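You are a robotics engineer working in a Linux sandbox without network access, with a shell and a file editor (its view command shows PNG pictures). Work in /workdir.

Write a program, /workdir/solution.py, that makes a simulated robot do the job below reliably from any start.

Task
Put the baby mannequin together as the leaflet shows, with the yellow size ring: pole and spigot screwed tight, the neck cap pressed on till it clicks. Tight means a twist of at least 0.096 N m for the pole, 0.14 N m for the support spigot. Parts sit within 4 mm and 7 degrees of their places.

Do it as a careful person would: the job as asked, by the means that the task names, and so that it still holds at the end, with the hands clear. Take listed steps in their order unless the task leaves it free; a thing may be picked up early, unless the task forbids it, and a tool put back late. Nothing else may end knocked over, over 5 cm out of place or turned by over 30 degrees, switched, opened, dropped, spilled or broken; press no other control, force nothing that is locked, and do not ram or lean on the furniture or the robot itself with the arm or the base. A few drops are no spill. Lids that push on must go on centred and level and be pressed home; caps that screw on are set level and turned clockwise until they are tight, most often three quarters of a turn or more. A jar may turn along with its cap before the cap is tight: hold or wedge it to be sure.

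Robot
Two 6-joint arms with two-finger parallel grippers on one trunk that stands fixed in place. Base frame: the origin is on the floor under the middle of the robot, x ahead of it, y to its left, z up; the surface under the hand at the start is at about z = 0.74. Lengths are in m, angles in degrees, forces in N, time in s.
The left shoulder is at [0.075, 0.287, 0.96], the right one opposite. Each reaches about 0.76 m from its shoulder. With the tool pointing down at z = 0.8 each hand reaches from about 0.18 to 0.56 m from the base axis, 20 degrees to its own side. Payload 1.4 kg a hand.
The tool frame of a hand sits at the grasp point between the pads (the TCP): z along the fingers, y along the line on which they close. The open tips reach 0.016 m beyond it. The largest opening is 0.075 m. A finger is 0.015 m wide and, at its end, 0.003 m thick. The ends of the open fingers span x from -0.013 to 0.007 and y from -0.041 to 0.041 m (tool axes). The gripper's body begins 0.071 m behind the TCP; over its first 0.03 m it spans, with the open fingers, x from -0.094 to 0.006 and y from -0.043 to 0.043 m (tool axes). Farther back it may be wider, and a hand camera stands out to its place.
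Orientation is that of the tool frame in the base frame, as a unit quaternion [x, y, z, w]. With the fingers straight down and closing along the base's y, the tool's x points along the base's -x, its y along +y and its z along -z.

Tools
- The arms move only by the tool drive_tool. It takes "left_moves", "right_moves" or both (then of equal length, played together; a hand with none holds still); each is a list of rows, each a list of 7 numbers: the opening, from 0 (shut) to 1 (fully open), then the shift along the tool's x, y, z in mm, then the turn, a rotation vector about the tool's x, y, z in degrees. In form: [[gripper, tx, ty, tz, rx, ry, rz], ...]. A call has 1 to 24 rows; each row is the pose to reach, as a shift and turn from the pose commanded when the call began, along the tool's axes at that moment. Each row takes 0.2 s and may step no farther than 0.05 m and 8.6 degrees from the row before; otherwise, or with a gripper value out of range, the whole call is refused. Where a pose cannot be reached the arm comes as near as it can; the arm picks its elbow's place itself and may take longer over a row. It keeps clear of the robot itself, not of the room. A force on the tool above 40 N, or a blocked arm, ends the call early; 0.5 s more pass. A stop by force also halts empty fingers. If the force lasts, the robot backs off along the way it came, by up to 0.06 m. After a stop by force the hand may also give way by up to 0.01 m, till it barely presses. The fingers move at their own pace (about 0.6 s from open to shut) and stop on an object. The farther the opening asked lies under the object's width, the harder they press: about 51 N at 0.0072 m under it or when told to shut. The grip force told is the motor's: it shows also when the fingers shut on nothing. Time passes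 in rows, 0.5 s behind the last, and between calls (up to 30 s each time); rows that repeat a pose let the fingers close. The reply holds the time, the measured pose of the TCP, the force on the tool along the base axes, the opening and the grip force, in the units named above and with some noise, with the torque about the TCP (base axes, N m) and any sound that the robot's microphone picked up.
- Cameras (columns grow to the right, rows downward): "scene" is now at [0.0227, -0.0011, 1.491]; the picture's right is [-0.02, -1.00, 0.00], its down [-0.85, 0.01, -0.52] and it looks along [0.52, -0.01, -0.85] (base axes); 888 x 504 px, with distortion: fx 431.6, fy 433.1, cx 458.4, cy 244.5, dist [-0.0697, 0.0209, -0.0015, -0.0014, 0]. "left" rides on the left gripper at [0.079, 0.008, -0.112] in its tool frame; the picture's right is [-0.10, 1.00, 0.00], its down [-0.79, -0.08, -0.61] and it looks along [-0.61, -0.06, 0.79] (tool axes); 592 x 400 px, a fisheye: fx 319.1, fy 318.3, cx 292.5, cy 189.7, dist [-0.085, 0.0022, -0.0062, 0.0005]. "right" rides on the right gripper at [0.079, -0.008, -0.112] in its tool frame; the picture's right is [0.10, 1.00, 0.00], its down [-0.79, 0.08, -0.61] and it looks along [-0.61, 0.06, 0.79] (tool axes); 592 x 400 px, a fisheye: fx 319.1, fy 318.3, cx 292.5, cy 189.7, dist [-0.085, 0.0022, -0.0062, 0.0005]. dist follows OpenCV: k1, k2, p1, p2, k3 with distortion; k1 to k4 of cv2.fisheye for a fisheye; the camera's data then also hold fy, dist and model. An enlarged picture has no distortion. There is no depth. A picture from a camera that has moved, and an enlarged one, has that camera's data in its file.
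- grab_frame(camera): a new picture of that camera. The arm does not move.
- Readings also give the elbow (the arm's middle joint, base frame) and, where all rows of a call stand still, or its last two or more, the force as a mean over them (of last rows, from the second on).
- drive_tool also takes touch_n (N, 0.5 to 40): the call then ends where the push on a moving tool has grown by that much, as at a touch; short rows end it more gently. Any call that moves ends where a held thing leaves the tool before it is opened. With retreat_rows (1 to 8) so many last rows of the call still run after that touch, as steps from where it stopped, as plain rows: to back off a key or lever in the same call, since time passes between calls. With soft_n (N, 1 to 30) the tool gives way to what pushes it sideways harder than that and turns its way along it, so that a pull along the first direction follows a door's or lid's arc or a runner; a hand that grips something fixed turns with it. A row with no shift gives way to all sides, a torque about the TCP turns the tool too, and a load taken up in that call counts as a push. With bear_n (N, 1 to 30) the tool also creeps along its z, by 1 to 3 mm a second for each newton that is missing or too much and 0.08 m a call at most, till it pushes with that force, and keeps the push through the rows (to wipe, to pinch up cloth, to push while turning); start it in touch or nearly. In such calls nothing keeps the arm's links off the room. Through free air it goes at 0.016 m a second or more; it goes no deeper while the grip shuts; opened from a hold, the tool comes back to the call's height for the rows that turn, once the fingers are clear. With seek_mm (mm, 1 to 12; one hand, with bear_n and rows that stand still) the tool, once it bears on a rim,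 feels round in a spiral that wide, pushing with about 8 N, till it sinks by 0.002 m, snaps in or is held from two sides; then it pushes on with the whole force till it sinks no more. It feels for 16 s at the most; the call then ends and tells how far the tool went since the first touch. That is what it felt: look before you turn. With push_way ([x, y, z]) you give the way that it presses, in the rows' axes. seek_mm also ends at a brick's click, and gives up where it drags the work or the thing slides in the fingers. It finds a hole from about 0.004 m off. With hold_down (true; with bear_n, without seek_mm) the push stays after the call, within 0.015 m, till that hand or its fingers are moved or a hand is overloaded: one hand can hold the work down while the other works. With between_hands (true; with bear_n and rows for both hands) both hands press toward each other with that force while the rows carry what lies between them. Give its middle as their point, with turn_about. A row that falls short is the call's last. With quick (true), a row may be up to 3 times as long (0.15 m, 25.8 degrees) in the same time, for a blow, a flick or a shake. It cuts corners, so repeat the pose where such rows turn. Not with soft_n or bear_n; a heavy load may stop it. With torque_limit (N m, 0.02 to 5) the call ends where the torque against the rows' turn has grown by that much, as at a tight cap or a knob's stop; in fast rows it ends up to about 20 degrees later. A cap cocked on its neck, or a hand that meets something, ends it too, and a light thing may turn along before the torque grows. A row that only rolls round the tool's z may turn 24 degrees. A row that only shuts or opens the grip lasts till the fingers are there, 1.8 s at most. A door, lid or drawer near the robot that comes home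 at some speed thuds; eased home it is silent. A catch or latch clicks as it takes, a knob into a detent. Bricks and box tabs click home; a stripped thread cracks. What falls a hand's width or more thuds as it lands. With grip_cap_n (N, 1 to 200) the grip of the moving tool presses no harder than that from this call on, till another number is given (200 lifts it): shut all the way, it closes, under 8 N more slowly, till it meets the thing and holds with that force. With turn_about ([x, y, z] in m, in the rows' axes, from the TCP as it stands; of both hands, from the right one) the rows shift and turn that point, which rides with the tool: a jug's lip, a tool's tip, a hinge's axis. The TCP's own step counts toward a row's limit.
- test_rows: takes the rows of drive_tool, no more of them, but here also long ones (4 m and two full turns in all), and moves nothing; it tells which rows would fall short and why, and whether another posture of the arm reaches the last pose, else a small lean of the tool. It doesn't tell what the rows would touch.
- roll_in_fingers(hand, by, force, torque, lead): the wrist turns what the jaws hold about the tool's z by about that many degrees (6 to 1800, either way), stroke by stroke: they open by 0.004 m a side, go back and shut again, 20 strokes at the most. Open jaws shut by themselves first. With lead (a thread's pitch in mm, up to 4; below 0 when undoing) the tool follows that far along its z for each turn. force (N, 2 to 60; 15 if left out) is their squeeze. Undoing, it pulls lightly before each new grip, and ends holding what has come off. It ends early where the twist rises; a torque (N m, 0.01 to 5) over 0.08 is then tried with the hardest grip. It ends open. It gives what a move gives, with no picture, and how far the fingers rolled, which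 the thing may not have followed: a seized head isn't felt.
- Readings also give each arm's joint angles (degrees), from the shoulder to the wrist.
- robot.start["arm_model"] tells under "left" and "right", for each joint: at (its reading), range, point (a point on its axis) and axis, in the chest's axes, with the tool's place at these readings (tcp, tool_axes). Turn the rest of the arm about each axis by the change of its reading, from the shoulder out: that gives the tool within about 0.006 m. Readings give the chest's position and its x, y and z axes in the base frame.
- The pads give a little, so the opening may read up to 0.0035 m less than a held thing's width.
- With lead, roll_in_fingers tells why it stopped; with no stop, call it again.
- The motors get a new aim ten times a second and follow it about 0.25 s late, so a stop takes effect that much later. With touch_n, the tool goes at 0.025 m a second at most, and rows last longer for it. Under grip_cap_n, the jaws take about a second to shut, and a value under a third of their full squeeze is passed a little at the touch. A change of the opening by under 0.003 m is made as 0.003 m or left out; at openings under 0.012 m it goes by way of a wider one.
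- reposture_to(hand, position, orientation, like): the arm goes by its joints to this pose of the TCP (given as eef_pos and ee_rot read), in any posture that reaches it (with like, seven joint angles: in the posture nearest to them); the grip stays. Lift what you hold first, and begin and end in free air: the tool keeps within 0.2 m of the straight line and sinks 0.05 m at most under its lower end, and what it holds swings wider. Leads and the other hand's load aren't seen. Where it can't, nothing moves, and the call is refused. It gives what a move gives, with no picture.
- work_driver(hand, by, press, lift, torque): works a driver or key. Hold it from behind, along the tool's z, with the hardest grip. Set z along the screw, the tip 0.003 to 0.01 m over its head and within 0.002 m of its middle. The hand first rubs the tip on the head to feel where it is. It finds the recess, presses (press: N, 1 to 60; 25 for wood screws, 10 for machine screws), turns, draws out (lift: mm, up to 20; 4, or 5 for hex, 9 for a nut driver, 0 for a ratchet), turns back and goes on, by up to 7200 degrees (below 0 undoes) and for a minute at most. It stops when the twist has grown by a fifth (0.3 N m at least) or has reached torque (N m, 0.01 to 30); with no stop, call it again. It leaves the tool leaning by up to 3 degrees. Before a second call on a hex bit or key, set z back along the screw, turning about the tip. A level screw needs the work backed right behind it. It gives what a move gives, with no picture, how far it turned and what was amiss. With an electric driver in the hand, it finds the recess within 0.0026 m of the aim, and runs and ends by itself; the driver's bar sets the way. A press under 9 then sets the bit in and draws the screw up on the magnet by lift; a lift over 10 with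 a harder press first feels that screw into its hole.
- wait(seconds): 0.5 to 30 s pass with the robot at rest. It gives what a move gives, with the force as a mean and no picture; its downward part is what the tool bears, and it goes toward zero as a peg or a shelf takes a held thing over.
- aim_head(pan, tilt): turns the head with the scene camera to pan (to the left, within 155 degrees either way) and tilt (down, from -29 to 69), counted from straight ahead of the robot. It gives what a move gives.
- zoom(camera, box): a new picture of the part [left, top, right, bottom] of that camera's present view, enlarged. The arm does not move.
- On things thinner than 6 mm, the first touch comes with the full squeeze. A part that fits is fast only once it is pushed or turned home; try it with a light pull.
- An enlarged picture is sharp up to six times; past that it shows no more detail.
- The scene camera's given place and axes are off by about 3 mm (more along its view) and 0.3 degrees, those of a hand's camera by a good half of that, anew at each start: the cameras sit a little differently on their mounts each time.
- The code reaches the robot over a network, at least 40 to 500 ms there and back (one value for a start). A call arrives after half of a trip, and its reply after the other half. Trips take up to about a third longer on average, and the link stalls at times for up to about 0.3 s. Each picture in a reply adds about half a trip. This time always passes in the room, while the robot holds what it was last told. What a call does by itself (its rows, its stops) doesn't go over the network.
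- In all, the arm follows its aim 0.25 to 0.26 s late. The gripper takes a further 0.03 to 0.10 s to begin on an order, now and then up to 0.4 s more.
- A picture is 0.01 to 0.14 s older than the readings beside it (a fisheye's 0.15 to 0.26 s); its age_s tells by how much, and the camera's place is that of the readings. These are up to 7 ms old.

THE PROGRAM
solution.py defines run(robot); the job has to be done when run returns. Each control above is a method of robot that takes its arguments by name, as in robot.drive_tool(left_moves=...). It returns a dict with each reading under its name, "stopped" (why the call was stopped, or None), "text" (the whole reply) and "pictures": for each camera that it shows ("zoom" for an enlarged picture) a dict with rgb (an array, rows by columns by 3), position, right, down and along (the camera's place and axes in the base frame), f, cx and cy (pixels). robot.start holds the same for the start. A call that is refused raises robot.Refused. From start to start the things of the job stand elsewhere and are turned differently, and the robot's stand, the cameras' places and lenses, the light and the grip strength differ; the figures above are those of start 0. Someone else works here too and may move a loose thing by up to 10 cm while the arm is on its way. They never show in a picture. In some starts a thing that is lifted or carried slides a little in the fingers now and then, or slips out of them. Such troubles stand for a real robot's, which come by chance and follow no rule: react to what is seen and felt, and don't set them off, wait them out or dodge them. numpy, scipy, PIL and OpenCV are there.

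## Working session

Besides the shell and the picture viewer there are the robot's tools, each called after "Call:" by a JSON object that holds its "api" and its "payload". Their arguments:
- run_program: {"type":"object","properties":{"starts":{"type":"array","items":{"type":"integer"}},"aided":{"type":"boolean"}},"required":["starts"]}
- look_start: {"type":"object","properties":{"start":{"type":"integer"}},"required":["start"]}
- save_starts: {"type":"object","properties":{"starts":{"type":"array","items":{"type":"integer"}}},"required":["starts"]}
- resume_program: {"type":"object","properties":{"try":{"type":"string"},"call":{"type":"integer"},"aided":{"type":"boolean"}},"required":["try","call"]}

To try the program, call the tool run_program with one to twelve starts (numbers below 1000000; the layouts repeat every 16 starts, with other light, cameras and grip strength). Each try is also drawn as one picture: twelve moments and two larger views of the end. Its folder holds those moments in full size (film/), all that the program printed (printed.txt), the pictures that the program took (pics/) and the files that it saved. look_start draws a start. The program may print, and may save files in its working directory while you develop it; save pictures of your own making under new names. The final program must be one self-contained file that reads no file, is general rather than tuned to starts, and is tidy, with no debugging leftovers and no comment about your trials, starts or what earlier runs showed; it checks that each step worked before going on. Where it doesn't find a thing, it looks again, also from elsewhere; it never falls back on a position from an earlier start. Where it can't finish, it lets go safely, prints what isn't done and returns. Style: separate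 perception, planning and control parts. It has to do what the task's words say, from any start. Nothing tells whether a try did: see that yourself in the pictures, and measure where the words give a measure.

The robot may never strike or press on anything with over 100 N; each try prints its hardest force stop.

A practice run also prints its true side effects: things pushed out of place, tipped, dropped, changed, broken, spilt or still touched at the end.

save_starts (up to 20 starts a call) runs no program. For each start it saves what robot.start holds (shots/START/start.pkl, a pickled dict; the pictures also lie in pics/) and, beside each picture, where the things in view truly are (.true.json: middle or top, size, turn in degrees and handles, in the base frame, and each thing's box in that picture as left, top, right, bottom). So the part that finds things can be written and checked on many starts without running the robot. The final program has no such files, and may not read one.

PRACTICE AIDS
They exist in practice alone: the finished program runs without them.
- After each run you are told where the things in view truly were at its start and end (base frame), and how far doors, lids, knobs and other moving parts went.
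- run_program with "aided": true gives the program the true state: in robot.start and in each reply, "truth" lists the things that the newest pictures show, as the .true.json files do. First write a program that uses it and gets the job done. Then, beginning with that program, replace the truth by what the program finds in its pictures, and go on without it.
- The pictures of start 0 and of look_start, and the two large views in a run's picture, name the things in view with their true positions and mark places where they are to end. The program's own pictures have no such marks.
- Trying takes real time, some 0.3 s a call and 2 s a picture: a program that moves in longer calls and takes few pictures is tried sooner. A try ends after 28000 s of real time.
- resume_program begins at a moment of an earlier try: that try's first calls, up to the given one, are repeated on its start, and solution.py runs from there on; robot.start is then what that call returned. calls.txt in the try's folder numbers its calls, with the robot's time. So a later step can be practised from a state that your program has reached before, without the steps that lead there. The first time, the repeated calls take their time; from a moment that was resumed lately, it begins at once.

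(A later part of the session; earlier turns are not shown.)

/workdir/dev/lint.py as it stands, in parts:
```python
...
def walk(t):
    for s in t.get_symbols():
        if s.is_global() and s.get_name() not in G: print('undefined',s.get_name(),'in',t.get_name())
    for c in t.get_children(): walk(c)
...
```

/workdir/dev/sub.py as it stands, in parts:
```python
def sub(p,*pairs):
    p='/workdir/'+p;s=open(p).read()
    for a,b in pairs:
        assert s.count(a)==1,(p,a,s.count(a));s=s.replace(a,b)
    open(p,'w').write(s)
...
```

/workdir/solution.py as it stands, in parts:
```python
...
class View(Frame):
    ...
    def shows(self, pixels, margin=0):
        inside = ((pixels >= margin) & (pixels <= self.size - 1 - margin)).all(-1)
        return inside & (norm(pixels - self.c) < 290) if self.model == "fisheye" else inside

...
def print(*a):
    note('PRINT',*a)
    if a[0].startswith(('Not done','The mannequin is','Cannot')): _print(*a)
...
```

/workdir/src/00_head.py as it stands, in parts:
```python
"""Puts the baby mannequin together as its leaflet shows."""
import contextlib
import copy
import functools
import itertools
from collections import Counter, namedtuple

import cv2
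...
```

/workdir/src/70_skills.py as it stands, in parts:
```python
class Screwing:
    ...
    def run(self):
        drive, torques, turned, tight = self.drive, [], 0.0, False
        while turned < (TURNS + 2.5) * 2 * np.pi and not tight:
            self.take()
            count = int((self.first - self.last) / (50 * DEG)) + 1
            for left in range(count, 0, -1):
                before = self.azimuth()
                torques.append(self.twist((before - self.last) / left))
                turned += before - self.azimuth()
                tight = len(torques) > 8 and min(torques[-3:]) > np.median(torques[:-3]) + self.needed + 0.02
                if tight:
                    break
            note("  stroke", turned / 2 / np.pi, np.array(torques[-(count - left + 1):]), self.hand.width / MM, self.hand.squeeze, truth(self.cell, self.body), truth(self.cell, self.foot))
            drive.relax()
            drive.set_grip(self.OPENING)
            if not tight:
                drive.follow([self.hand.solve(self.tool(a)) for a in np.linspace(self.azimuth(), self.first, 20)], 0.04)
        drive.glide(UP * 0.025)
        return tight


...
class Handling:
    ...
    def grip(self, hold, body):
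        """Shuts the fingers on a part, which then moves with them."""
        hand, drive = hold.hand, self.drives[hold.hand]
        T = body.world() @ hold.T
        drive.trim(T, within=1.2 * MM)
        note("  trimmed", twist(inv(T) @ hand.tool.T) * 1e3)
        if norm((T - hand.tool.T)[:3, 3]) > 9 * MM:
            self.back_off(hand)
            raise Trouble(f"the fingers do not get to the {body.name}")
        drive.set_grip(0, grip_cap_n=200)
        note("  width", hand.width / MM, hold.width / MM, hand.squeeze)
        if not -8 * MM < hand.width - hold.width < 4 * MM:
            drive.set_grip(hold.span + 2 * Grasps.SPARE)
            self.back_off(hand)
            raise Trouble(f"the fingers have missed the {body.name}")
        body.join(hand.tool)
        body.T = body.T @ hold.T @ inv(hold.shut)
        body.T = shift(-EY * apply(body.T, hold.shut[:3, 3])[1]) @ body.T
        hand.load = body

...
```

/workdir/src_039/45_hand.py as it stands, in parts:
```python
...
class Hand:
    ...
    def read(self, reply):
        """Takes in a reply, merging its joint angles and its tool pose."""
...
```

```bash
cd /workdir; sed -n 28,200p src/00_head.py; cat src/10_shapes.py src/65_insert.py; dev/build.sh final; python dev/lint.py; awk 'length>120' solution.py | wc -l; python -m pyflakes solution.py 2>&1 | head
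```

```text
    """The robot ended a move early."""


# What a step may end with: besides troubles, a computation that fails on degenerate data.
MISHAPS = (Trouble, ValueError)


# ======================================================================================
# Geometry
# ======================================================================================

def norm(v):
    v = np.asarray(v)
    return np.sqrt(np.einsum("...i,...i", v, v))


def unit(v):
    v = np.asarray(v, float)
    return v / np.maximum(norm(v), 1e-12)[..., None]


def rot(vector):
    return cv2.Rodrigues(np.asarray(vector, float))[0]


def rotvec(R):
    return Rotation.from_matrix(R).as_rotvec()


def pose(R=None, p=(0, 0, 0)):
    T = np.eye(4)
    if R is not None:
        T[:3, :3] = R
    T[:3, 3] = p
    return T


def shift(v):
    return pose(None, v)


def turn(vector, about=(0, 0, 0)):
    R = rot(vector)
    return pose(R, about - R @ about)


def inv(T):
    return pose(T[:3, :3].T, -T[:3, :3].T @ T[:3, 3])


def apply(T, points):
    return np.asarray(points) @ T[:3, :3].T + T[:3, 3]


def twist(T):
    return np.r_[T[:3, 3], rotvec(T[:3, :3])]


def untwist(v):
    return pose(rot(v[3:]), v[:3])


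def angle(a, b):
    return np.arctan2(norm(np.cross(a, b)), np.dot(a, b))


def swing(a, b):
    """The rotation vector of the shortest turn from direction a to direction b."""
    return unit(np.cross(a, b)) * angle(a, b)


def blend(A, B, t):
    R = A[:3, :3] @ rot(t * rotvec(A[:3, :3].T @ B[:3, :3]))
    return pose(R, (1 - t) * A[:3, 3] + t * B[:3, 3])


def heading(azimuth):
    return np.array([np.cos(azimuth), np.sin(azimuth), 0.0])


def wrap(a, period=2 * np.pi):
    return (a + period / 2) % period - period / 2


def yaw_of(T):
    return np.arctan2(T[1, 0], T[0, 0])


# ======================================================================================
# Shapes of the things (all measures in mm)
# ======================================================================================

TABLE, CREAM, WOOD, YELLOW, BLUE, BOARD, BLACK, STEEL, PAPER, OTHER = range(10)


def loft(material, sections, sides=32, power=2.0, at=np.eye(4)):
    """A solid through sections (radius, z) or (half length, half width, z), from below."""
    t = np.arange(sides) * 2 * np.pi / sides
    x, y = (np.sign(c) * np.abs(c) ** (2 / power) for c in (np.cos(t), np.sin(t)))
    rings = [np.c_[s[0] * x, s[-2] * y, np.full(sides, s[-1])] for s in sections]
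    return material, apply(at, np.array(rings) * MM)


def rod(material, sections, **more):
    """A loft that is closed at both ends."""
    return loft(material, [(0, sections[0][-1]), *sections, (0, sections[-1][-1])], **more)


def block(material, sections, x=0.0, y=0.0, at=np.eye(4)):
    """A solid through rectangular sections (half length, half width, z) round (x, y)."""
    sections = [(0, 0, sections[0][2]), *sections, (0, 0, sections[-1][2])]
    corners = ((1, 1), (-1, 1), (-1, -1), (1, -1))
    rings = [[(x + i * a, y + j * b, z) for i, j in corners] for a, b, z in sections]
    return material, apply(at, np.array(rings) * MM)


def box(material, xs, ys, zs, at=np.eye(4)):
    a, b = (xs[1] - xs[0]) / 2, (ys[1] - ys[0]) / 2
    return block(material, [(a, b, z) for z in zs], np.mean(xs), np.mean(ys), at)


class Shape:
    """A mesh of four-sided faces that knows its outline from any viewpoint."""

    def __init__(self, *solids):
        quads, materials, owners, edges, pairs = [], [], [], [], []
        for number, (material, rings) in enumerate(solids):
            low, high = rings[:-1], rings[1:]
            faces = np.stack([low, np.roll(low, -1, 1), np.roll(high, -1, 1), high], 2)
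            faces = faces.reshape(-1, 4, 3)
            sides = {}
            for i, face in enumerate(np.round(faces * 1e6).astype(int).tolist(), len(owners)):
                for k in range(4):
                    a, b = tuple(face[k - 1]), tuple(face[k])
                    if a != b:
                        sides.setdefault((min(a, b), max(a, b)), []).append(i)
            edges += [ends for ends, both in sides.items() if len(both) == 2]
            pairs += [both for both in sides.values() if len(both) == 2]
            quads.append(faces)
            materials += [material] * len(faces)
            owners += [number] * len(faces)
        self.solids = [rings.reshape(-1, 3) for _, rings in solids]
        self.quads = q = np.concatenate(quads)
        self.material, self.owner = np.array(materials), np.array(owners)
        self.edges, self.pairs = np.array(edges) * 1e-6, np.array(pairs)
        areas = np.cross(q[:, 2] - q[:, 0], q[:, 3] - q[:, 1]) / 2
        self.normals, self.areas, self.middles = unit(areas), norm(areas), q.mean(1)
        bend = (self.normals[self.pairs[:, 0]] * self.normals[self.pairs[:, 1]]).sum(1)
        self.sharp = bend < np.where(self.material[self.pairs[:, 0]] == CREAM, 0.45, 0.65)
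        self.corners = np.unique(q.reshape(-1, 3).round(6), axis=0)
        self.centre = (self.corners.min(0) + self.corners.max(0)) / 2
        self.radius = norm(self.corners - self.centre).max()

    def cast(self, eye, rays):
        """Distance along each unit ray to the first face, and that face (-1: none)."""
        depth, face = np.full(len(rays), np.inf), np.full(len(rays), -1)
        along = rays @ (self.centre - eye)
        near = np.flatnonzero(norm(self.centre - eye) ** 2 - np.maximum(along, 0) ** 2
                              < self.radius ** 2)
        if len(near):
            height = ((self.middles - eye) * self.normals).sum(1)
            front = np.flatnonzero(height < 0)
            q = self.quads[front] - eye
            walls = np.cross(q, np.roll(q, -1, 1)).astype(np.float32)
            parts = np.array_split(rays[near].astype(np.float32), len(near) // 1500 + 1)
            i, j = np.nonzero(np.concatenate([functools.reduce(np.maximum, (part @ walls[:, k].T for k in range(4)))
                                              <= 1e-10 for part in parts]))
            i, j = near[i], front[j]
            t = height[j] / np.minimum((rays[i] * self.normals[j]).sum(1), -1e-9)
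            order = np.argsort(-t)
            depth[i[order]], face[i[order]] = t[order], j[order]
        return depth, face

    def outline(self, eye, step):
        """Points on the silhouette and the creases, their directions, and which are creases."""
        front = ((eye - self.middles) * self.normals).sum(1) > 0
        a, b = front[self.pairs].T
        chosen = np.flatnonzero((a != b) | (self.sharp & a))
        start, run = self.edges[chosen, 0], np.diff(self.edges[chosen], axis=1)[:, 0]
        lengths = norm(np.cross(run, unit(start - eye)))
        ends = np.cumsum(lengths)
        marks = np.arange(step / 2, ends[-1], step) if len(ends) else np.zeros(0)
        i = np.searchsorted(ends, marks)
        points = start[i] + run[i] * (1 - (ends[i] - marks) / lengths[i])[:, None]
        return points, unit(run[i]), (a & b)[chosen[i]]

    def surface(self, count):
        """Points spread over the faces, and the face of each."""
        ends = np.cumsum(self.areas)
        faces = np.searchsorted(ends, (np.arange(count) + 0.5) * ends[-1] / count)
        s, t = ((np.arange(count)[:, None] * [0.7549, 0.5698]) % 1).T[:, :, None]
        q = self.quads[faces]
        t = np.where(norm(q[:, 0] - q[:, 1])[:, None] < 1e-9, np.sqrt(t), t)
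        t = np.where(norm(q[:, 2] - q[:, 3])[:, None] < 1e-9, 1 - np.sqrt(t), t)
        low, high = q[:, 0] + s * (q[:, 1] - q[:, 0]), q[:, 3] + s * (q[:, 2] - q[:, 3])
        return low + t * (high - low), faces



@functools.cache
def cloud(shape, spacing=2.5 * MM):
    return shape.surface(min(int(shape.areas.sum() / spacing ** 2), 20000))[0]


class Insertion:
    """Brings the part in a hand down onto its host, till it has this pose in the host's frame."""
    HOVER = 7 * MM

    def __init__(self, drive, room, host, seat):
        self.cell, self.hand, self.drive, self.room = drive.cell, drive.hand, drive, room
        self.body, self.host, self.joint = self.hand.load, host, JOINTS[self.hand.load.name]
        self.seat, self.clicks = seat, self.cell.clicks
        self.inward = unit((self.hand.base() - host.world())[:3, 3] * (1, 1, 0))
        self.side = self.across = None
        self.arrange()

    def arrange(self):
        """Keeps a round part's spin as it is, and chooses the side from which to draw the part to the mouth."""
        sides = spins(8)[:, :3, :3] @ self.inward
        if not self.joint.ways:
            turned = inv(self.host.world()) @ self.body.world()
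            self.seat = pose(rot(swing(turned[:3, 2], UP)) @ turned[:3, :3], self.seat[:3, 3])
        elif self.joint.tilt:
            sides = [way * unit((self.host.world() @ self.seat)[:3, 1] * (1, 1, 0)) for way in (1, -1)]
        self.take_side(max(sides, key=self.take_side))

    def take_side(self, side):
        """Gives how well this side suits the arm: best is that of its shoulder."""
        self.side, self.across = side, np.cross(UP, side)
        actual = self.hand.rough(np.array([self.tool(UP * k * self.HOVER, self.joint.tilt) for k in (2, -1)]))
        margin = self.hand.margin(actual).min()
        gap = self.room.gap(actual, tool_balls(self.hand.width)).min() if np.isfinite(actual).all() else 0
        return min(margin / DEG, 4) + min(gap / MM, 4) + side @ self.inward

    def lip(self):
        return apply(self.body.T, self.joint.lip)

    def mouth(self):
        return apply(self.host.world() @ self.seat, self.joint.lip) + UP * self.joint.travel

    def gap(self):
        return apply(self.hand.tool.T, self.lip()) - self.mouth()

    def entered(self):
        return self.gap()[2] < -self.joint.bite

    def clicked(self):
        return self.cell.clicks > self.clicks

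    def left_to_go(self):
        return self.gap()[2] + self.joint.travel

    def tool(self, gap, tilt=0.0):
        """The tool's pose with the part's lip so far from the mouth, dipping on the chosen side."""
        R = rot(self.across * tilt) @ (self.host.world() @ self.seat)[:3, :3]
        return pose(R, self.mouth() + gap) @ shift(-self.joint.lip) @ inv(self.body.T)

    def views(self, from_head):
        cell, body, hand = self.cell, self.body, self.hand
        point, limb = apply(body.world(), self.joint.lip), body.name == "arm"
        views = [cell.view(hand), cell.view(hand, point, 0.1 if limb else max(0.08, 2 * body.shape.radius))]
        if from_head or limb or body.shape.radius > 0.085:
            views.append(cell.view(None, point, 0.1 if limb else 2 * body.shape.radius + 0.06))
        return views

    def look(self, reach=2.5 * MM, from_head=False):
        self.cell.confirm(self.views(from_head), [self.body, self.host.chain()[-1]], [self.hand], reach)
        if angle(self.body.world()[:3, 2], UP) > 45 * DEG:
            raise Trouble(f"the {self.body.name} is not held upright")

    def unsettle(self):
        """A touch may have moved the part in the fingers, and its host."""
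        for body in [self.body, *self.cell.family(self.host)]:
            body.unsettle()

    def hover(self, aim):
        """Holds the part over its mouth, so that lowering it by the shoulder lands it at the aim."""
        drive, joint = self.drive, self.joint
        drive.reach(self.tool(aim + UP * max(self.gap()[2], 0.02), joint.tilt), self.lip(), 6 * MM, 0.006)
        J = self.hand.jacobian(self.lip())[:3, 1]
        for _ in range(3):
            if not 0 < self.gap()[2] < 2 * self.HOVER or norm(drive.landing(self.lip(), self.mouth() + aim)[1]) > 6 * MM:
                drive.reach(self.tool(aim + J / J[2] * self.HOVER, joint.tilt), self.lip(), 3 * MM, 0.005)
            self.look()
            gaps(self, "hover")
            if norm(drive.landing(self.lip(), self.mouth() + aim)[1]) < 1.4 * joint.within:
                break
            drive.steer(self.lip(), self.mouth() + aim, joint.within)
        return norm(drive.landing(self.lip(), self.mouth() + aim)[1]) < 2 * MM + joint.within

    def hook(self):
        """Draws the tilted part over the rim till it catches and sinks."""
        for pull in (1.5, 2.5, 3.5, 4.5):
            gap = self.gap()
            if self.entered() or gap @ self.side < -2.5 * MM:
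                break
            path = [self.tool(gap - self.side * 2.5 * MM - UP * 1.5 * MM, self.joint.tilt)]
            self.drive.push(self.lip(), -pull * self.side - 1.5 * UP, path, 0.5 * MM, 2 * self.across)
            gaps(self, "drawn")

    def stir(self):
        for way in (self.across, self.side):
            if not self.entered() and norm(self.gap()[:2]) < 5 * MM:
                self.drive.push(self.lip(), -2 * UP, [self.tool(self.gap() - UP * 4 * MM)], 0.4 * MM, 3 * way)
                gaps(self, "stirred")

    def enter(self, aside):
        joint = self.joint
        aim = self.side * joint.offset + aside
        if not self.hover(aim):
            return False
        self.drive.lower(self.lip(), self.mouth() + aim, min(joint.bite, 4 * MM) if joint.tilt else joint.bite, 3.0)
        gaps(self, "lowered")
        if joint.tilt:
            self.hook()
        if not joint.tilt or joint.ways:
            self.stir()
        return self.entered()

    def slide(self):
        """Lowers the part to its seat in short steps, and rocks it where it sticks."""
        joint, aside, sticks = self.joint, self.gap() * (0.5, 0.5, 0), 0
        axes = itertools.cycle((self.side, self.across, UP))
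        while sticks < 4:
            depth = self.gap()[2]
            path = [self.tool(aside + UP * max(depth - (6 if sticks else 10) * MM, -joint.travel - 2 * MM))]
            if sticks:
                self.drive.push(self.lip(), -joint.force * (sticks + 1) / 4 * UP, path, 0.5 * MM, rock=0.35 * next(axes))
            else:
                self.drive.push(self.lip(), -0.5 * UP, path, 2.5 * MM)
            gaps(self, f"slid {sticks}")
            if self.left_to_go() < (MM if joint.tilt and joint.ways else 2.5 * MM):
                break
            sticks = 0 if self.gap()[2] < depth - 3 * MM else sticks + 1

    def in_line(self):
        """Looks whether the part is on its host, and how deep."""
        self.drive.relax()
        self.unsettle()
        place = shift(UP * max(self.left_to_go(), 0)) @ self.seat
        seen = self.cell.align(self.views(True), self.body, self.host, [place], self.hand)
        self.body.join(self.hand.tool)
        gaps(self, f"seen {seen}")
        return seen or self.entered() and norm(self.gap()[:2]) < 2 * MM

    def settle(self):
        """Rights the part and takes it down; tells whether it may be let go."""
        joint, gap = self.joint, self.gap()
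        if joint.tilt:
            path = [self.tool(gap * (1, 1, 0) + UP * max(gap[2] - 3 * MM, -joint.travel))]
            self.drive.push(self.lip(), -0.5 * UP, path, 2.5 * MM)
        for _ in range(3):
            self.slide()
            if self.body.name == "cap":
                return self.clicked() or self.in_line() and self.press()
            if not self.in_line():
                return False
            if self.left_to_go() < 2.5 * MM or self.body.name == "yellow" and self.gap()[2] < -0.012:
                return True
        return self.left_to_go() < 3.5 * MM

    def press(self):
        """Presses harder and harder till there is a click."""
        for force in (7, 10, 13, 16, 19, 22, 26, 30):
            if not self.clicked() and norm(self.gap()[:2]) < (2.5 + force / 4) * MM:
                with contextlib.suppress(Stopped):
                    self.drive.push(self.lip(), -force * UP)
                gaps(self, f"pressed {force}")
        self.drive.push(self.lip(), -UP)
        self.drive.relax()
        return self.clicked()

    def withdraw(self):
        """Lifts the part off its host, in short steps."""
        for _ in range(8):
            if self.hand.load and self.gap()[2] < self.HOVER:
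                self.drive.glide(UP * min(0.016 - self.gap()[2], 0.016), 0.004, free=False)

    def run(self):
        try:
            for aside in (0, 0.8, -0.8, 0):
                self.unsettle()
                self.look(5 * MM, True)
                self.arrange()
                if self.enter(self.across * aside * MM) and self.settle():
                    return
                self.withdraw()
        except Trouble:
            self.withdraw()
            raise
        raise Trouble(f"the {self.body.name} does not go on")
unknown attrs ['Refused', 'grab_frame', 'zoom']
unused ['squeeze']
9
python3.13: No module named pyflakes
```

```bash
cd /workdir && cat src/40_kin.py src/45_hand.py src/50_room.py src/52_grasps.py
```

```text
# ======================================================================================
# Planning: the arm's linkage
# ======================================================================================

def rotations(axis, angles):
    """Rotation matrices about one axis, for an array of angles."""
    K = np.cross(np.eye(3), axis)
    angles = np.asarray(angles)[..., None, None]
    return np.eye(3) + np.sin(angles) * K + (1 - np.cos(angles)) * (K @ K)


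def poses(R, p):
    T = np.zeros(np.broadcast_shapes(R.shape[:-2], np.shape(p)[:-1]) + (4, 4))
    T[..., :3, :3], T[..., :3, 3], T[..., 3, 3] = R, p, 1
    return T


def leaning(azimuth, tilt):
    """The tool's axes when it points down, tipped by tilt toward azimuth, its camera behind."""
    return rotations(UP, azimuth) @ rotations(EY, -np.asarray(tilt)) @ np.diag([-1.0, 1, -1])


class Linkage:
    """The six joints of one arm, about its shoulder. Works on single postures and on arrays."""
    POINTS = np.array([(0, 0, 0), (20, 0, 0), (20, 0, 264), (-40, 0, 509), (-40, 0, 583), (-40, 0, 583)]) * MM
    TCP = np.array([44, 0, 166.3]) * MM
    STRETCHED = 24 * DEG

    def __init__(self, side, ranges):
        self.side = side
        self.low, self.high = np.radians(np.delete(np.array(ranges), 2, 0)).T
        self.low[2] = self.STRETCHED - 3 * DEG
        self.axes = np.array([-side * UP, EY, EY, EY, -side * EX, EY])
        self.rest = np.array([[1.0, 0, 0], [0, 0, -side], [0, side, 0]])
        self.tool = pose(self.rest, self.POINTS[5] + self.rest @ self.TCP)

    def frames(self, q):
        """How each of the six links has moved from its place at all angles zero."""
        q, T, links = np.asarray(q), np.eye(4), []
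        for i, (point, axis) in enumerate(zip(self.POINTS, self.axes)):
            R = rotations(axis, q[..., i])
            T = T @ poses(R, point - R @ point)
            links.append(T)
        return links

    def forward(self, q):
        return self.frames(q)[5] @ self.tool

    def jacobian(self, q):
        links = self.frames(q)
        tcp = (links[5] @ self.tool)[:3, 3]
        axes = np.array([T[:3, :3] @ axis for T, axis in zip(links, self.axes)])
        points = np.array([apply(T, point) for T, point in zip(links, self.POINTS)])
        return np.r_[np.cross(axes, tcp - points).T, axes.T]

    def inverse(self, T):
        """The posture with the elbow up; not a number where the pose is out of reach."""
        R = T[..., :3, :3]
        wrist = T[..., :3, 3] - R @ self.TCP
        azimuth = np.arctan2(wrist[..., 1], wrist[..., 0])
        M = rotations(UP, -azimuth) @ R @ self.rest.T
        s = -self.side
        pitch = np.arctan2(M[..., 0, 1] * s, M[..., 2, 1] * s) % (2 * np.pi)
        roll = np.arctan2(M[..., 1, 0] * s, -M[..., 1, 2] * s)
        (_, shoulder, elbow, knuckle, centre, _) = self.POINTS
        upper, fore, last = norm(elbow - shoulder), norm(knuckle - elbow), norm(centre - knuckle)
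        x = np.hypot(wrist[..., 0], wrist[..., 1]) - shoulder[0] - last * np.sin(pitch)
        z = wrist[..., 2] - last * np.cos(pitch)
        c = (x * x + z * z - upper ** 2 - fore ** 2) / (2 * upper * fore)
        bend = np.arccos(np.where(np.abs(c) <= 1, c, np.nan))
        lift = np.arctan2(x, z) - np.arctan2(fore * np.sin(bend), upper + fore * c)
        bend = bend + angle(knuckle - elbow, UP)
        return np.stack([s * azimuth, lift, bend, pitch - lift - bend,
                         np.arccos(np.clip(M[..., 1, 1], -1, 1)), roll], -1)

    def margin(self, q):
        """How far a posture is from the joints' ends and from the stretched arm."""
        ends = np.minimum(q - self.low, self.high - q).min(-1)
        return np.nan_to_num(np.minimum(ends, (q[..., 2] - self.STRETCHED) / 2), nan=-np.pi)

    def weight(self, q):
        """Roughly the torque that gravity puts on each joint."""
        links = self.frames(q)
        masses = [(1, (20, 0, 130), 1.4), (2, (-20, 0, 390), 1.0), (3, (-40, 0, 565), 0.8),
                  (5, (-40, -81 * self.side, 583), 0.6)]
        torques = np.zeros(6)
        for link, centre, mass in masses:
            centre = apply(links[link], np.array(centre) * MM)
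            for j in range(link + 1):
                lever = centre - apply(links[j], self.POINTS[j])
                torques[j] += np.cross(lever, -9.81 * mass * UP) @ links[j][:3, :3] @ self.axes[j]
        return torques

# ======================================================================================
# Perception: where a hand truly is
# ======================================================================================

def balls(*rows):
    return np.array(rows, float).reshape(-1, 4) * MM


def chain_of_balls(a, b, radius, count):
    return balls(*[(*p, radius) for p in np.linspace(a, b, count)])


# Balls (x, y, z, radius) that cover the links, the gripper's body and one finger.
LINK_BALLS = {1: chain_of_balls((20, 0, 100), (20, 0, 264), 48, 4),
              2: chain_of_balls((-40, 0, 290), (-40, 0, 509), 42, 7),
              3: balls((-40, 0, 545, 38), (-40, 0, 583, 38), (-70, 0, 583, 38), (-100, 0, 583, 38))}
CAMERA_CORNERS = apply(pose(rot(EY * -37.7 * DEG), (85, 0, -120.5)),
                       list(itertools.product((-5.5, 5.5), (-13, 0, 13), (-4.5, 4.5))))
PALM_BALLS = np.r_[balls(*[(x, y, -88, 19) for x in (-77, -44, -11) for y in (-27, 0, 27)]),
                   balls((-44, 0, -115, 36), (-44, 0, -145, 36), *[(*p, 7) for p in CAMERA_CORNERS]),
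                   chain_of_balls((0, 0, -130), (64, 0, -123), 13, 5)]
FINGER_BALLS = np.concatenate([chain_of_balls((low + r, r, z), (6.5 - r, r, z), r, count)
                               for z, low, r, count in ((14, -5, 1.8, 3), (9, -9.5, 2, 4), (3, -14, 2.3, 4),
                                                        (-4, -19, 2.7, 4), (-12, -25, 3.4, 4),
                                                        (-22, -32, 4.5, 4), (-33, -40, 6, 4),
                                                        (-46, -56, 8.5, 4), (-62, -94, 12, 5))])
FINGERS = {side: finger(side) for side in (1, -1)}
PALM = Shape(box(BLACK, (-94, 12), (-62, 62), (-100, -55)),
             rod(BLACK, [(38, -200), (38, -100)], sides=12, at=shift(EX * -44 * MM)))
CAMERA = Shape(box(BLACK, (62, 96), (-24, 24), (-130, -94)), box(BLACK, (-10, 62), (-14, 14), (-142, -114)))
LINKS = {1: Shape(rod(OTHER, [(50, 0), (50, 310)], sides=10, at=shift(EX * 20 * MM))),
         2: Shape(rod(OTHER, [(46, 250), (46, 550)], sides=10, at=shift(EX * -40 * MM))),
         3: Shape(box(OTHER, (-130, 0), (-40, 40), (509, 622)))}
OPEN = 0.075


def cover_balls(shape, T):
    """Balls that cover a shape's surface, in the frame where it has the pose T."""
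    spacing = np.sqrt(shape.areas.sum() / 160)
    points = apply(T, cloud(shape, spacing))
    return np.c_[points, np.full(len(points), 0.3 * spacing)]


def tool_balls(opening):
    side = FINGER_BALLS + (0, min(opening, OPEN) / 2, 0, 0)
    return np.r_[PALM_BALLS, side, side * (1, -1, 1, 1)]


class Hand:
    """An arm's readings, and a running estimate of how the true arm differs from them.

    The differences are: an offset of each joint, a shift and turn of the shoulder, the joints'
    give under weight, their backlash, a shift of the tool, and a rest that fades with travel.
    """
    OFFSET, SHOULDER, GIVE, LASH, TOOL, REST = (slice(6 * i, 6 * i + 6) for i in range(6))
    USUAL = np.r_[0, 0.008, -0.005, 0.045, 0, 0, 0.011, 0, -0.003, 0, -0.018, 0,
                  0, 0.001, 0.001, 0.011, 0.011, 0, -0.0023, -0.0015, 0, -0.0013, -0.002, -0.0015,
                  np.zeros(12)]
    SPREAD = np.r_[0.015, 0.018, 0.02, 0.035, 0.035, 0.04, 0.008, 0.005, 0.005, 0.005, 0.008, 0.004,
                   1e-6, 0.001, 0.002, 0.008, 0.008, 1e-6, [0.001] * 6,
                   [0.0007] * 3, [0.003] * 3, [0.001] * 3, [0.003] * 3]

    def __init__(self, name, start):
        self.name, self.side = name, 1 if name == "left" else -1
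        self.linkage = Linkage(self.side, start["arm_model"][name]["range"])
        self.shoulder = shift(np.round(start["chest position"], 3) + (0.06, 0.3 * self.side, 0))
        self.errors, self.covariance = self.USUAL.copy(), np.diag(self.SPREAD ** 2)
        self.q, self.lash, self.load = None, np.zeros(6), None
        self.tool = Frame(np.eye(4))
        self.fingers = [Body("finger", FINGERS[side], np.eye(4), self.tool) for side in (1, -1)]
        self.palm = Body("palm", PALM, np.eye(4), self.tool)
        self.camera = Body("camera", CAMERA, np.eye(4), self.tool)
        self.links = {i: Body("link", shape, np.eye(4)) for i, shape in LINKS.items()}
        self.read(start)
        self.mount = inv(self.told(self.q)) @ View.told(start["pictures"][name])

    def told(self, q):
        """The tool's pose as the motors give it."""
        return self.shoulder @ self.linkage.forward(q)

    def read(self, reply):
        """Takes in a reply, merging its joint angles and its tool pose."""
        q = np.radians(np.delete(reply[self.name + "_joint angles"], 2))
        T, J = self.told(q), self.linkage.jacobian(q)
        R = Rotation.from_quat(reply[self.name + "_ee_rot"]).as_matrix()
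        miss = np.r_[reply[self.name + "_eef_pos"] - T[:3, 3], rotvec(R @ T[:3, :3].T)]
        weights = np.repeat([0.12 * MM, 0.06 * DEG], 3) ** -2.0
        q += np.linalg.solve((J.T * weights) @ J + np.eye(6) / (0.06 * DEG) ** 2, J.T @ (weights * miss))
        if self.q is not None:
            step = q - self.q
            self.lash = np.clip(self.lash + step / (0.15 * DEG), -1, 1)
            fade = np.ones(len(self.errors))
            fade[self.REST] = np.exp(-max(np.abs(step).max() - 0.1 * DEG, 0) / 0.5)
            self.errors *= fade
            self.covariance = self.covariance * np.outer(fade, fade) + np.diag((1 - fade ** 2) * self.SPREAD ** 2)
        self.q, self.width = q, reply[self.name + "_width"]
        self.squeeze = reply[self.name + "_finger_force"]
        self.force = np.array(reply.get(self.name + "_mean force", reply[self.name + "_force"]))
        self._place()

    def _place(self):
        self.tool.T = self.true(self.q)
        for body, side in zip(self.fingers, (1, -1)):
            body.T = shift(EY * side * self.width / 2)
        frames = self.linkage.frames(self.actual())
        for i, body in self.links.items():
            body.T = self.base() @ frames[i]

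    def bodies(self):
        return [*self.fingers, self.palm, self.camera, *self.links.values()]

    def base(self):
        return self.shoulder @ untwist(self.errors[self.SHOULDER])

    def bias(self, q):
        """The true joint angles less the read ones."""
        e = self.errors
        return e[self.OFFSET] + e[self.GIVE] * self.torque(q) + e[self.LASH] * self.lash

    def torque(self, q):
        return self.linkage.weight(q) + self.load_torque(q)

    def load_torque(self, q):
        """What the weight of the thing held puts on the joints."""
        if self.load is None:
            return np.zeros(6)
        lever = self.linkage.forward(q)[:3, :3] @ apply(inv(self.tool.T), self.load.middle())
        weight = -9.81 * MASSES[self.load.name] * UP
        return self.linkage.jacobian(q).T @ np.r_[weight, np.cross(lever, weight)]

    def jacobian(self, point, actual=None):
        """How a point of the tool shifts, and how the tool turns, with each joint."""
        actual = self.actual() if actual is None else actual
        J = self.linkage.jacobian(actual)
        J[:3] += np.cross(J[3:].T, self.linkage.forward(actual)[:3, :3] @ np.asarray(point, float)).T
        return np.kron(np.eye(2), self.base()[:3, :3]) @ J

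    def true(self, q):
        e = self.errors
        return self.base() @ self.linkage.forward(q + self.bias(q)) @ untwist(e[self.TOOL] + e[self.REST])

    def rough(self, T):
        """The true joint angles for true tool poses."""
        return self.linkage.inverse(inv(self.base()) @ T)

    def solve(self, T):
        """The readings at which the tool truly has this pose; at a joint's end it leans, but keeps its place."""
        e, linkage = self.errors, self.linkage
        actual = self.rough(T @ inv(untwist(e[self.TOOL] + e[self.REST])))
        if self.margin(actual) < -6 * DEG:
            raise Trouble("a pose is out of reach")
        q = self.reading(actual)
        beyond = q.clip(linkage.low + DEG, linkage.high - DEG) - q
        if beyond.any():
            J = self.jacobian(np.zeros(3) if self.load is None else self.load.T[:3, 3], actual)
            A = J / np.repeat([MM, 3 * DEG], 3)[:, None]
            beyond[beyond == 0] = np.linalg.lstsq(A[:, beyond == 0], -A @ beyond, rcond=None)[0]
        return q + beyond

    def reading(self, actual):
        return actual - self.bias(actual - self.bias(actual))

    def margin(self, actual):
        return self.linkage.margin(actual - self.errors[self.OFFSET])

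    def _sensitivity(self):
        """How the tool's pose, along its own axes, depends on the differences."""
        actual, base = self.actual(), np.eye(6)
        T = self.linkage.forward(actual)
        J = self.linkage.jacobian(actual)
        base[:3, 3:] = np.cross(np.eye(3), T[:3, 3]).T
        into_tool = np.kron(np.eye(2), T[:3, :3].T)
        return np.c_[into_tool @ np.c_[J, base, J * self.torque(self.q), J * self.lash], np.eye(6), np.eye(6)]

    def prior(self):
        G = self._sensitivity()
        return Prior(self.tool, G @ self.covariance @ G.T + np.diag(np.repeat([0.2 * MM, 0.04 * DEG], 3) ** 2))

    def learn(self, prior, spread):
        """Takes in the pose, and its covariance, that a fit has given the tool."""
        gain = self.covariance @ self._sensitivity().T @ prior.information
        self.errors = self.errors + gain @ prior.miss()
        self.covariance = self.covariance - gain @ (np.linalg.inv(prior.information) - spread) @ gain.T
        self._place()

    def doubt(self):
        """How far off the estimate of the grasp point may be."""
        G = self._sensitivity()[:3]
        return np.sqrt(np.trace(G @ self.covariance @ G.T))

    def actual(self):
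        return self.q + self.bias(self.q)

    def cargo(self, opening):
        """The balls that cover the tool, so far open, and what it holds."""
        if self.load is None:
            return tool_balls(opening)
        return np.r_[tool_balls(self.width), cover_balls(self.load.shape, self.load.T)]

    def balls(self, actual, on_tool):
        """The centres of the balls that cover the arm at true joint angles, and their radii."""
        frames = self.linkage.frames(actual)
        sets = [(frames[i], b) for i, b in LINK_BALLS.items()] + [(frames[5] @ self.linkage.tool, on_tool)]
        centres = [b[:, :3] @ np.swapaxes(T[..., :3, :3], -1, -2) + T[..., None, :3, 3] for T, b in sets]
        return apply(self.base(), np.concatenate(centres, -2)), np.concatenate([b[:, 3] for _, b in sets])

# ======================================================================================
# Planning: clearance and paths
# ======================================================================================

AROUND = unit([way for way in itertools.product((-1, 0, 1), repeat=3) if any(way)])


class Room:
    """What one arm has to keep clear of: the table, the things, the other arm and the stand."""
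    FAR = 0.04
    STAND = np.array([0.16, 0.92])

    def __init__(self, hand, table, bodies, other=None):
        self.hand, self.table, self.other = hand, table, other
        self.heights = table.unknown_heights()
        points = [apply(b.world(), cloud(b.shape)) for b in bodies] + [np.zeros((1, 3))]
        self.tree = cKDTree(np.concatenate(points), balanced_tree=False)

    def gaps(self, actual, on_tool):
        """For each posture, the least gap to the table, and that to anything else."""
        centres, radii = self.hand.balls(actual, on_tool)
        x, y, z = np.moveaxis(centres, -1, 0)
        gaps = np.full(x.shape, self.FAR)
        for chosen in (radii < 0.015, radii >= 0.015):
            reach = self.FAR + radii[chosen].max()
            gaps[..., chosen] = self.tree.query(centres[..., chosen, :], distance_upper_bound=reach)[0]
        gaps = np.minimum(gaps, z - self.heights[self.table.index(centres)])
        stand = np.minimum(np.maximum(x - self.STAND[0], z - self.STAND[1]), np.hypot(x, y) - 0.12)
        stand[..., :len(LINK_BALLS[1])] = np.inf
        gaps = np.minimum(gaps, stand)
        if self.other is not None:
            near = (np.abs(centres - self.other[:, :3].mean(0)) < np.ptp(self.other[:, :3], axis=0) + 0.1).all(-1)
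            gaps[near] = np.minimum(gaps[near], (cdist(centres[near], self.other[:, :3]) - self.other[:, 3]).min(1))
        return (z - radii).min(-1) - TABLE_Z, np.minimum((gaps - radii).min(-1), self.FAR)

    def gap(self, actual, on_tool):
        return np.minimum(*self.gaps(actual, on_tool))

    def way_out(self, move, opening):
        """The straight move, as like this one as may be, on which the tool keeps clear of things."""
        hand = self.hand
        ways = unit(np.concatenate([[unit(move)]] + [unit(move) + share * AROUND for share in (0.35, 0.9, 2.5)]))
        moves = np.concatenate([ways * norm(move) * share for share in (1, 0.5)])
        actual = hand.rough(poses(np.eye(3), moves[:, None] * np.linspace(0, 1, 8)[1:, None]) @ hand.tool.T)
        usable = hand.margin(actual).min(1) > min(hand.margin(hand.actual()) - 0.5 * DEG, 0)
        if not usable.any():
            return np.zeros(3)
        moves, gaps = moves[usable], self.gap(actual[usable], hand.cargo(opening)) / MM
        worth = gaps.min(1).clip(None, 2) + gaps.clip(None, 8).mean(1) / 3 + 5 * moves @ move / (move @ move)
        return moves[worth.argmax()]


class Route:
    """Finds an arm's way to a true posture, by two trees that grow toward each other.

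    The gap to be kept narrows toward both ends. A load stays over the table, a bulky one upright.
    """
    LEVERS = np.array([0.5, 0.5, 0.45, 0.25, 0.2, 0.15])
    STRIDE = 0.1

    def __init__(self, room, goal, opening):
        self.room, self.hand, self.random = room, room.hand, np.random.default_rng(0)
        self.ends, self.on_tool = np.array([self.hand.actual(), goal]), self.hand.cargo(opening)
        self.end_gaps = room.gap(self.ends, self.on_tool) - 1.5 * MM
        self.bulky = self.hand.load is not None and self.hand.load.shape.radius > 0.085
        self.wanted = self.steepness = None

    def find(self):
        """True postures along the way, the closer together the nearer they are to things."""
        for self.wanted, self.steepness, effort in ((0.02, 0.3, 400), (0.012, 0.25, 700), (0.006, 0.15, 1500),
                                                    (0.004, 0.03, 1500)):
            path = self.ends if self.passable(*self.ends) else self.search(effort)
            if path is not None:
                return np.concatenate([self.paced(a, b) for a, b in itertools.pairwise(self.shorten(path))])
        raise Trouble("found no free way for the arm")

    def length(self, a, b):
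        return norm((a - b) * self.LEVERS)

    def between(self, a, b):
        return np.linspace(a, b, int(self.length(a, b) / (0.4 * self.wanted + 0.004)) + 2)

    def tools(self, actual):
        return self.hand.base() @ self.hand.linkage.forward(actual)

    def free(self, way):
        travel, load = self.length(way[:, None], self.ends), self.hand.load
        need = np.maximum(self.end_gaps + 7 * self.wanted * travel,
                          np.minimum(self.end_gaps + self.steepness * travel, 2 * MM))
        free = self.room.gap(way, self.on_tool) >= np.minimum(need.min(1), self.wanted)
        if load is not None:
            T, table = self.tools(np.r_[way, self.ends]) @ load.T, self.room.table
            inside, rise = table.inside[table.index(T[:, :3, 3])], T[:, 2, 2]
            free &= inside[:-2] > min(*inside[-2:], 0.05) - 0.01
            free &= (rise[:-2] > min(*rise[-2:], np.cos(12 * DEG)) - 0.01) | (not self.bulky)
        return free

    def passable(self, a, b):
        way = self.between(a, b)[:0:-1]
        return all(self.free(way[k::4]).all() for k in range(min(4, len(way))))

    def exits(self, end):
        """Postures straight up from an end, or back along its tool, or both; one list for each way."""
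        T = self.tools(end)
        ways = unit([UP, -T[:3, 2], UP - T[:3, 2], UP - T[:3, 2] * (2, 2, 0)])
        return self.hand.rough(poses(np.eye(3), ways[:, None] * np.array([0.02, 0.04, 0.08, 0.14])[:, None]) @ T)

    def stations(self, count):
        """Postures scattered about the way, near its ends, and anywhere before the robot."""
        random, (A, B), size = self.random, self.tools(self.ends), 12 * count
        t = random.uniform(-0.3, 1.3, size).clip(0, 1)[:, None]
        near = random.choice([0.25, 0.6, 1.0, 1.5], size)[:, None]
        R = A[:3, :3] @ Rotation.from_rotvec(t * rotvec(A[:3, :3].T @ B[:3, :3])).as_matrix()
        turns = random.normal(0, 0.45, (size, 3)) * near * (not self.bulky, not self.bulky, 1)
        p = A[:3, 3] + t * (B - A)[:3, 3] + near * random.uniform((-0.2, -0.15, -0.08), (0.1, 0.15, 0.3), (size, 3))
        actual = self.hand.rough(poses(Rotation.from_rotvec(turns).as_matrix() @ R, p))
        if not self.bulky:
            actual[::8] = random.uniform((-70, -40, 30, -80, 20, -110), (90, 70, 150, 85, 160, 110),
                                         actual[::8].shape) * DEG
        return actual[self.hand.margin(actual) > 3 * DEG][:count]

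    def grow(self, tree, target):
        """Adds to a tree one stride toward the target, if there is room for it."""
        nodes, parents = tree
        lengths = self.length(np.array(nodes), target)
        i = lengths.argmin()
        way = self.between(nodes[i], nodes[i] + (target - nodes[i]) * min(self.STRIDE / (lengths[i] + 1e-9), 1))[1:]
        count = np.r_[self.free(way), False].argmin()
        if count >= min(len(way), 2):
            nodes.append(way[count - 1])
            parents.append(i)
        return count == len(way)

    def search(self, effort):
        trees = [([end], [0]) for end in self.ends]
        for (nodes, parents), end in zip(trees, self.ends):
            for line in self.exits(end):
                last = 0
                for q in itertools.takewhile(lambda q: self.hand.margin(q) > 2 * DEG, line):
                    if not self.passable(nodes[last], q):
                        break
                    nodes.append(q)
                    parents.append(last)
                    last = len(nodes) - 1
        for k, station in enumerate(self.stations(effort)):
            one, other = trees[k % 2], trees[1 - k % 2]
            size = len(one[0])
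            self.grow(one, station)
            while len(one[0]) > size and self.grow(other, one[0][-1]):
                if self.length(other[0][-1], one[0][-1]) < 1e-6:
                    return self.branch(*trees[0])[::-1] + self.branch(*trees[1])[1:]
        return None

    @staticmethod
    def branch(nodes, parents):
        path = [len(nodes) - 1]
        while path[-1]:
            path.append(parents[path[-1]])
        return [nodes[i] for i in path]

    def shorten(self, path):
        for _ in range(2 if len(path) > 2 else 0):
            marks = [path[0]] + [q for a, b in itertools.pairwise(path) for q in np.linspace(a, b, 4)[1:]]
            path, i = [marks[0]], 0
            while i < len(marks) - 1:
                i = next((k for k in range(len(marks) - 1, i + 1, -1) if self.passable(marks[i], marks[k])), i + 1)
                path.append(marks[i])
            path = path[::-1]
        return path

    def paced(self, a, b):
        way = self.between(a, b)
        gaps = minimum_filter1d(self.room.gap(way, self.on_tool), 5)
        rows = np.cumsum(self.length(way[1], way[0]) / (gaps.clip(2 * MM) + 8 * MM))
        shares = np.interp(np.linspace(rows[0], rows[-1], int(rows[-1] - rows[0]) + 2), rows, np.linspace(0, 1, len(way)))
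        return a + shares[1:, None] * (b - a)

# ======================================================================================
# Planning: how the parts can lie and be held
# ======================================================================================

def spins(count):
    return poses(rotations(UP, np.arange(count) * 2 * np.pi / count), np.zeros(3))


CORNER = np.array([FINGER[-1, 2], 0, FINGER[-1, 0]]) * MM


class Grasps:
    """Tool poses in a part's frame, each with its width and cost, and the part's symmetry."""
    SPARE = 10 * MM
    BACKS = np.array([0, 0.015, 0.045])

    def __init__(self, name, symmetry, rows):
        tree = cKDTree(cloud(SHAPES[name]))

        def fits(T, width, _):
            tool = tool_balls(width + self.SPARE)
            centres = apply(T, tool[:, :3] - self.BACKS[:, None, None] * UP)
            return (tree.query(centres, distance_upper_bound=0.04)[0] - tool[:, 3]).min() > MM

        self.T, self.width, self.cost = (np.array(column) for column in zip(*[r for r in rows if fits(*r)]))
        self.opening = np.minimum(self.width + self.SPARE, OPEN)
        self.spins = spins(symmetry)

    def including(self, T, width):
        """The same with one more grasp at the end."""
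        more = copy.copy(self)
        more.T, more.width, more.cost = np.r_[self.T, [T]], np.r_[self.width, width], np.r_[self.cost, 0]
        more.opening = np.minimum(more.width + self.SPARE, OPEN)
        return more


def grasp(azimuth, tilt, point, beyond, width, cost, sideways=False, at=np.eye(4)):
    """The fingers lean so about a point of the part, and end so far below it or beside it (mm)."""
    R = leaning(azimuth * DEG, tilt * DEG)
    way = (np.sign(tilt) * heading(azimuth * DEG) if sideways else -UP) @ R
    depth = ((FINGER[-3:, 1:3] * way[0] + FINGER[-3:, :1] * way[2]).max() + way[0] - beyond) / way[2]
    T = at @ pose(R, np.array(point) * MM) @ shift((MM, 0, -np.clip(depth, 3, 14) * MM))
    return T, width * MM, cost


def round_grasps(width, height, beyond, tilts, azimuths=(0,)):
    return [grasp(azimuth, tilt, (0, 0, height), beyond, width, (tilt / 60) ** 2)
            for azimuth in azimuths for tilt in tilts]


def far_grasps(width, height, shorts, tilts=(41, 44, 47, 50, 53)):
    """For a part at arm's length: the fingers' lower corners at this height, and so far short of its middle."""
    return [(pose(leaning(0, tilt * DEG), np.array([-short, 0, height]) * MM) @ shift(-CORNER), width * MM,
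             (tilt / 60) ** 2 + 1 + max(short + 2, 0) / 4) for tilt in tilts for short in shorts]


def side_grasps(width, height, sizes, cost=0.0):
    return [grasp(0, tilt, (0, 0, height), beyond, width, ((size - 45) / 60) ** 2 + cost + shallow, True)
            for size in sizes for tilt in (size, -size) for beyond, shallow in ((width / 2 - 2, 0), (4, 1))]


def rod_grasps(width, length, butt):
    """From the top or the side near the top end; else by the butt, or between the two ends."""
    across = [pose(rot(EX * way * np.pi / 2), UP * length / 2 * MM) for way in (1, -1)]
    return (round_grasps(width, 38, 12, (0, 15, 30))
            + side_grasps(width, 36, (45, 52, 60, 70, 80, 90, 100, 110, 120, 135))
            + side_grasps(butt, 12, (45, 60, 90, 120, 135), 1.0)
            + [(T @ shift((MM, 0, -depth * MM)), length * MM, 2.0 + depth / 20) for T in across for depth in (10, 12.5)])


def tenon_grasps(z):
    return [grasp(azimuth, tilt, (0, 0, z + 13), 9.5, width, (tilt / 70) ** 2)
            for azimuth, width in ((0, 28), (90, 50)) for tilt in range(-60, 61, 5)]


def limb_grasps():
    rows = []
    for z, cost in ((19, 2), (10, 1), (-10, 0), (-40, 0), (-70, 0), (-92, 1)):
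        x, a, b = (np.interp(z, LIMB[:, 3], column) for column in LIMB[:, :3].T)
        at = pose(rot(EY * -15 * DEG), (x * MM, 0, z * MM))
        rows += [grasp(roll, tilt, (0, 0, 0), beyond, 2 * np.hypot(a * np.sin(roll * DEG), b * np.cos(roll * DEG)),
                       ((size - 90) / 70) ** 2 + cost + shallow, True, at)
                 for roll in range(0, 360, 15) for size in range(36, 145, 18) for tilt in (size, -size)
                 for beyond, shallow in ((9, 0), (4, 1.5))]
    return rows


GRASPS = {name: Grasps(name, symmetry, rows) for name, symmetry, rows in (
    ("foot", 24, round_grasps(23.6, 19, 7, range(-30, 46, 15))),
    ("cover", 24, round_grasps(54, 7, 5.5, (-45, -30, -15, 0, 15, 30, 38)) + far_grasps(54, 2, (-2, 4, 9))),
    ("yellow", 24, round_grasps(34, 11, 7.5, (-45, -30, -15, 0, 15, 30, 38, 45)) + far_grasps(34, 6, (-2, 3, 7))),
    ("pole", 24, rod_grasps(18, 66, 18)),
    ("spigot", 24, rod_grasps(20, 54, 26.8)),
    ("hip", 2, tenon_grasps(110.3)),
    ("waist", 2, tenon_grasps(70.3)),
    ("chest", 2, round_grasps(29.8, 127, 9, range(-60, 66, 5), range(0, 180, 15))),
    ("arm", 1, limb_grasps()),
    ("neck", 24, round_grasps(54, 22, 11, range(-60, 66, 5)) + far_grasps(54, 22, (-2, 4, 9), range(44, 60, 3))),
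    ("cap", 24, round_grasps(22.5, 21.5, 8.5, range(-60, 66, 5)) + far_grasps(22.5, 16, (0, 4), range(44, 60, 3))))}
GRASPS["blue"] = GRASPS["yellow"]
```

```bash
cd /workdir && git mv 2>/dev/null; mv src/40_kin.py src/18_kin.py && python - <<'E'
import sys; sys.path.insert(0,'dev')
from sub import sub,cut
sub('src/18_kin.py',("# Planning: the arm's linkage","# The arm's linkage"))
sub('src/45_hand.py',('''        self.squeeze = reply[self.name + "_finger_force"]
''',''))
sub('src/70_skills.py',(", self.hand.squeeze",""),(", hand.squeeze",""))
sub('src/00_head.py',('''"""Puts the baby mannequin together as its leaflet shows."""''','''"""Puts the baby mannequin together as its leaflet shows.

Perception fits the things' shapes to the pictures, which also tells where the hands truly are.
Planning chooses the grasps, the stops on the table, the hand-overs and the arms' ways.
Control moves the arms, fits the parts onto each other and screws them tight.
The job takes the leaflet's steps in order, checks each, and does again what has not worked.
"""'''))
s=open('src/65_insert.py').read()
open('src/65_insert.py','w').write('\n\n# '+'='*86+'\n# Control: joining the parts\n# '+'='*86+'\n\n'+s.lstrip('\n'))
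E
dev/build.sh final; python dev/lint.py; awk 'length>120{print FILENAME": "FNR": "$0}' solution.py
python - <<'E'
import ast,re
src=open('/workdir/solution.py').read();t=ast.parse(src)
for f in ast.walk(t):
    if isinstance(f,ast.FunctionDef):
        st={n.id for n in ast.walk(f) if isinstance(n,ast.Name) and isinstance(n.ctx,ast.Store)}|{a.arg for a in f.args.args}
        ld={n.id for n in ast.walk(f) if isinstance(n,ast.Name) and isinstance(n.ctx,ast.Load)}
        u=st-ld-{'_','self'}
        if u: print(f.name,u)
L=src.split('\n')
for i,l in enumerate(L):
    if re.match(r'(class |def |@|# ====)',l) and i>3:
        k=0
        while L[i-1-k]=='': k+=1
        if k not in (0,2) and not L[i-1-k].startswith('# ====') : print('blank',k,i+1,l[:50])
print(len(L))
E
```

```text
unknown attrs ['Refused', 'grab_frame', 'zoom']
unused []
solution.py: 1167:         middles = middles + random.normal(0, 0.5 * shape.radius, middles.shape) * random.random((len(middles), 1)) * (1, 1, 0)
solution.py: 1416:         """Tells whether a part that was let go has come along with the hand, at one of these poses in the tool's frame."""
solution.py: 1681:         shares = np.interp(np.linspace(rows[0], rows[-1], int(rows[-1] - rows[0]) + 2), rows, np.linspace(0, 1, len(way)))
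solution.py: 1751:             + [(T @ shift((MM, 0, -depth * MM)), length * MM, 2.0 + depth / 20) for T in across for depth in (10, 12.5)])
solution.py: 2050:         """Poses in which a part can rest on the table: near both hands, with room round it, not behind the mannequin."""
solution.py: 2163:             alike = [(np.abs(held - hold.T).max((1, 2)) < 0.05) & (h == h[k - n]) for hold, k in ((first, a), (second, b))]
solution.py: 2624:             if not 0 < self.gap()[2] < 2 * self.HOVER or norm(drive.landing(self.lip(), self.mouth() + aim)[1]) > 6 * MM:
solution.py: 2666:                 self.drive.push(self.lip(), -joint.force * (sticks + 1) / 4 * UP, path, 0.5 * MM, rock=0.35 * next(axes))
solution.py: 3118:         if body.name != "cap" and (body.T[2, 3] - seat[2, 3] > 3.5 * MM if in_line else off > 5 * MM or askew > 7 * DEG):
blank 3 233 @functools.cache
blank 1 237 def ring(material, sections, sides=32):
blank 1 349 # ================================================
blank 1 442 # ================================================
blank 1 964 # ================================================
blank 1 1234 # ================================================
blank 1 1507 # ================================================
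blank 1 1684 # ================================================
blank 1 1785 # ================================================
blank 1 1829 # ================================================
blank 1 2348 # ================================================
3190
```

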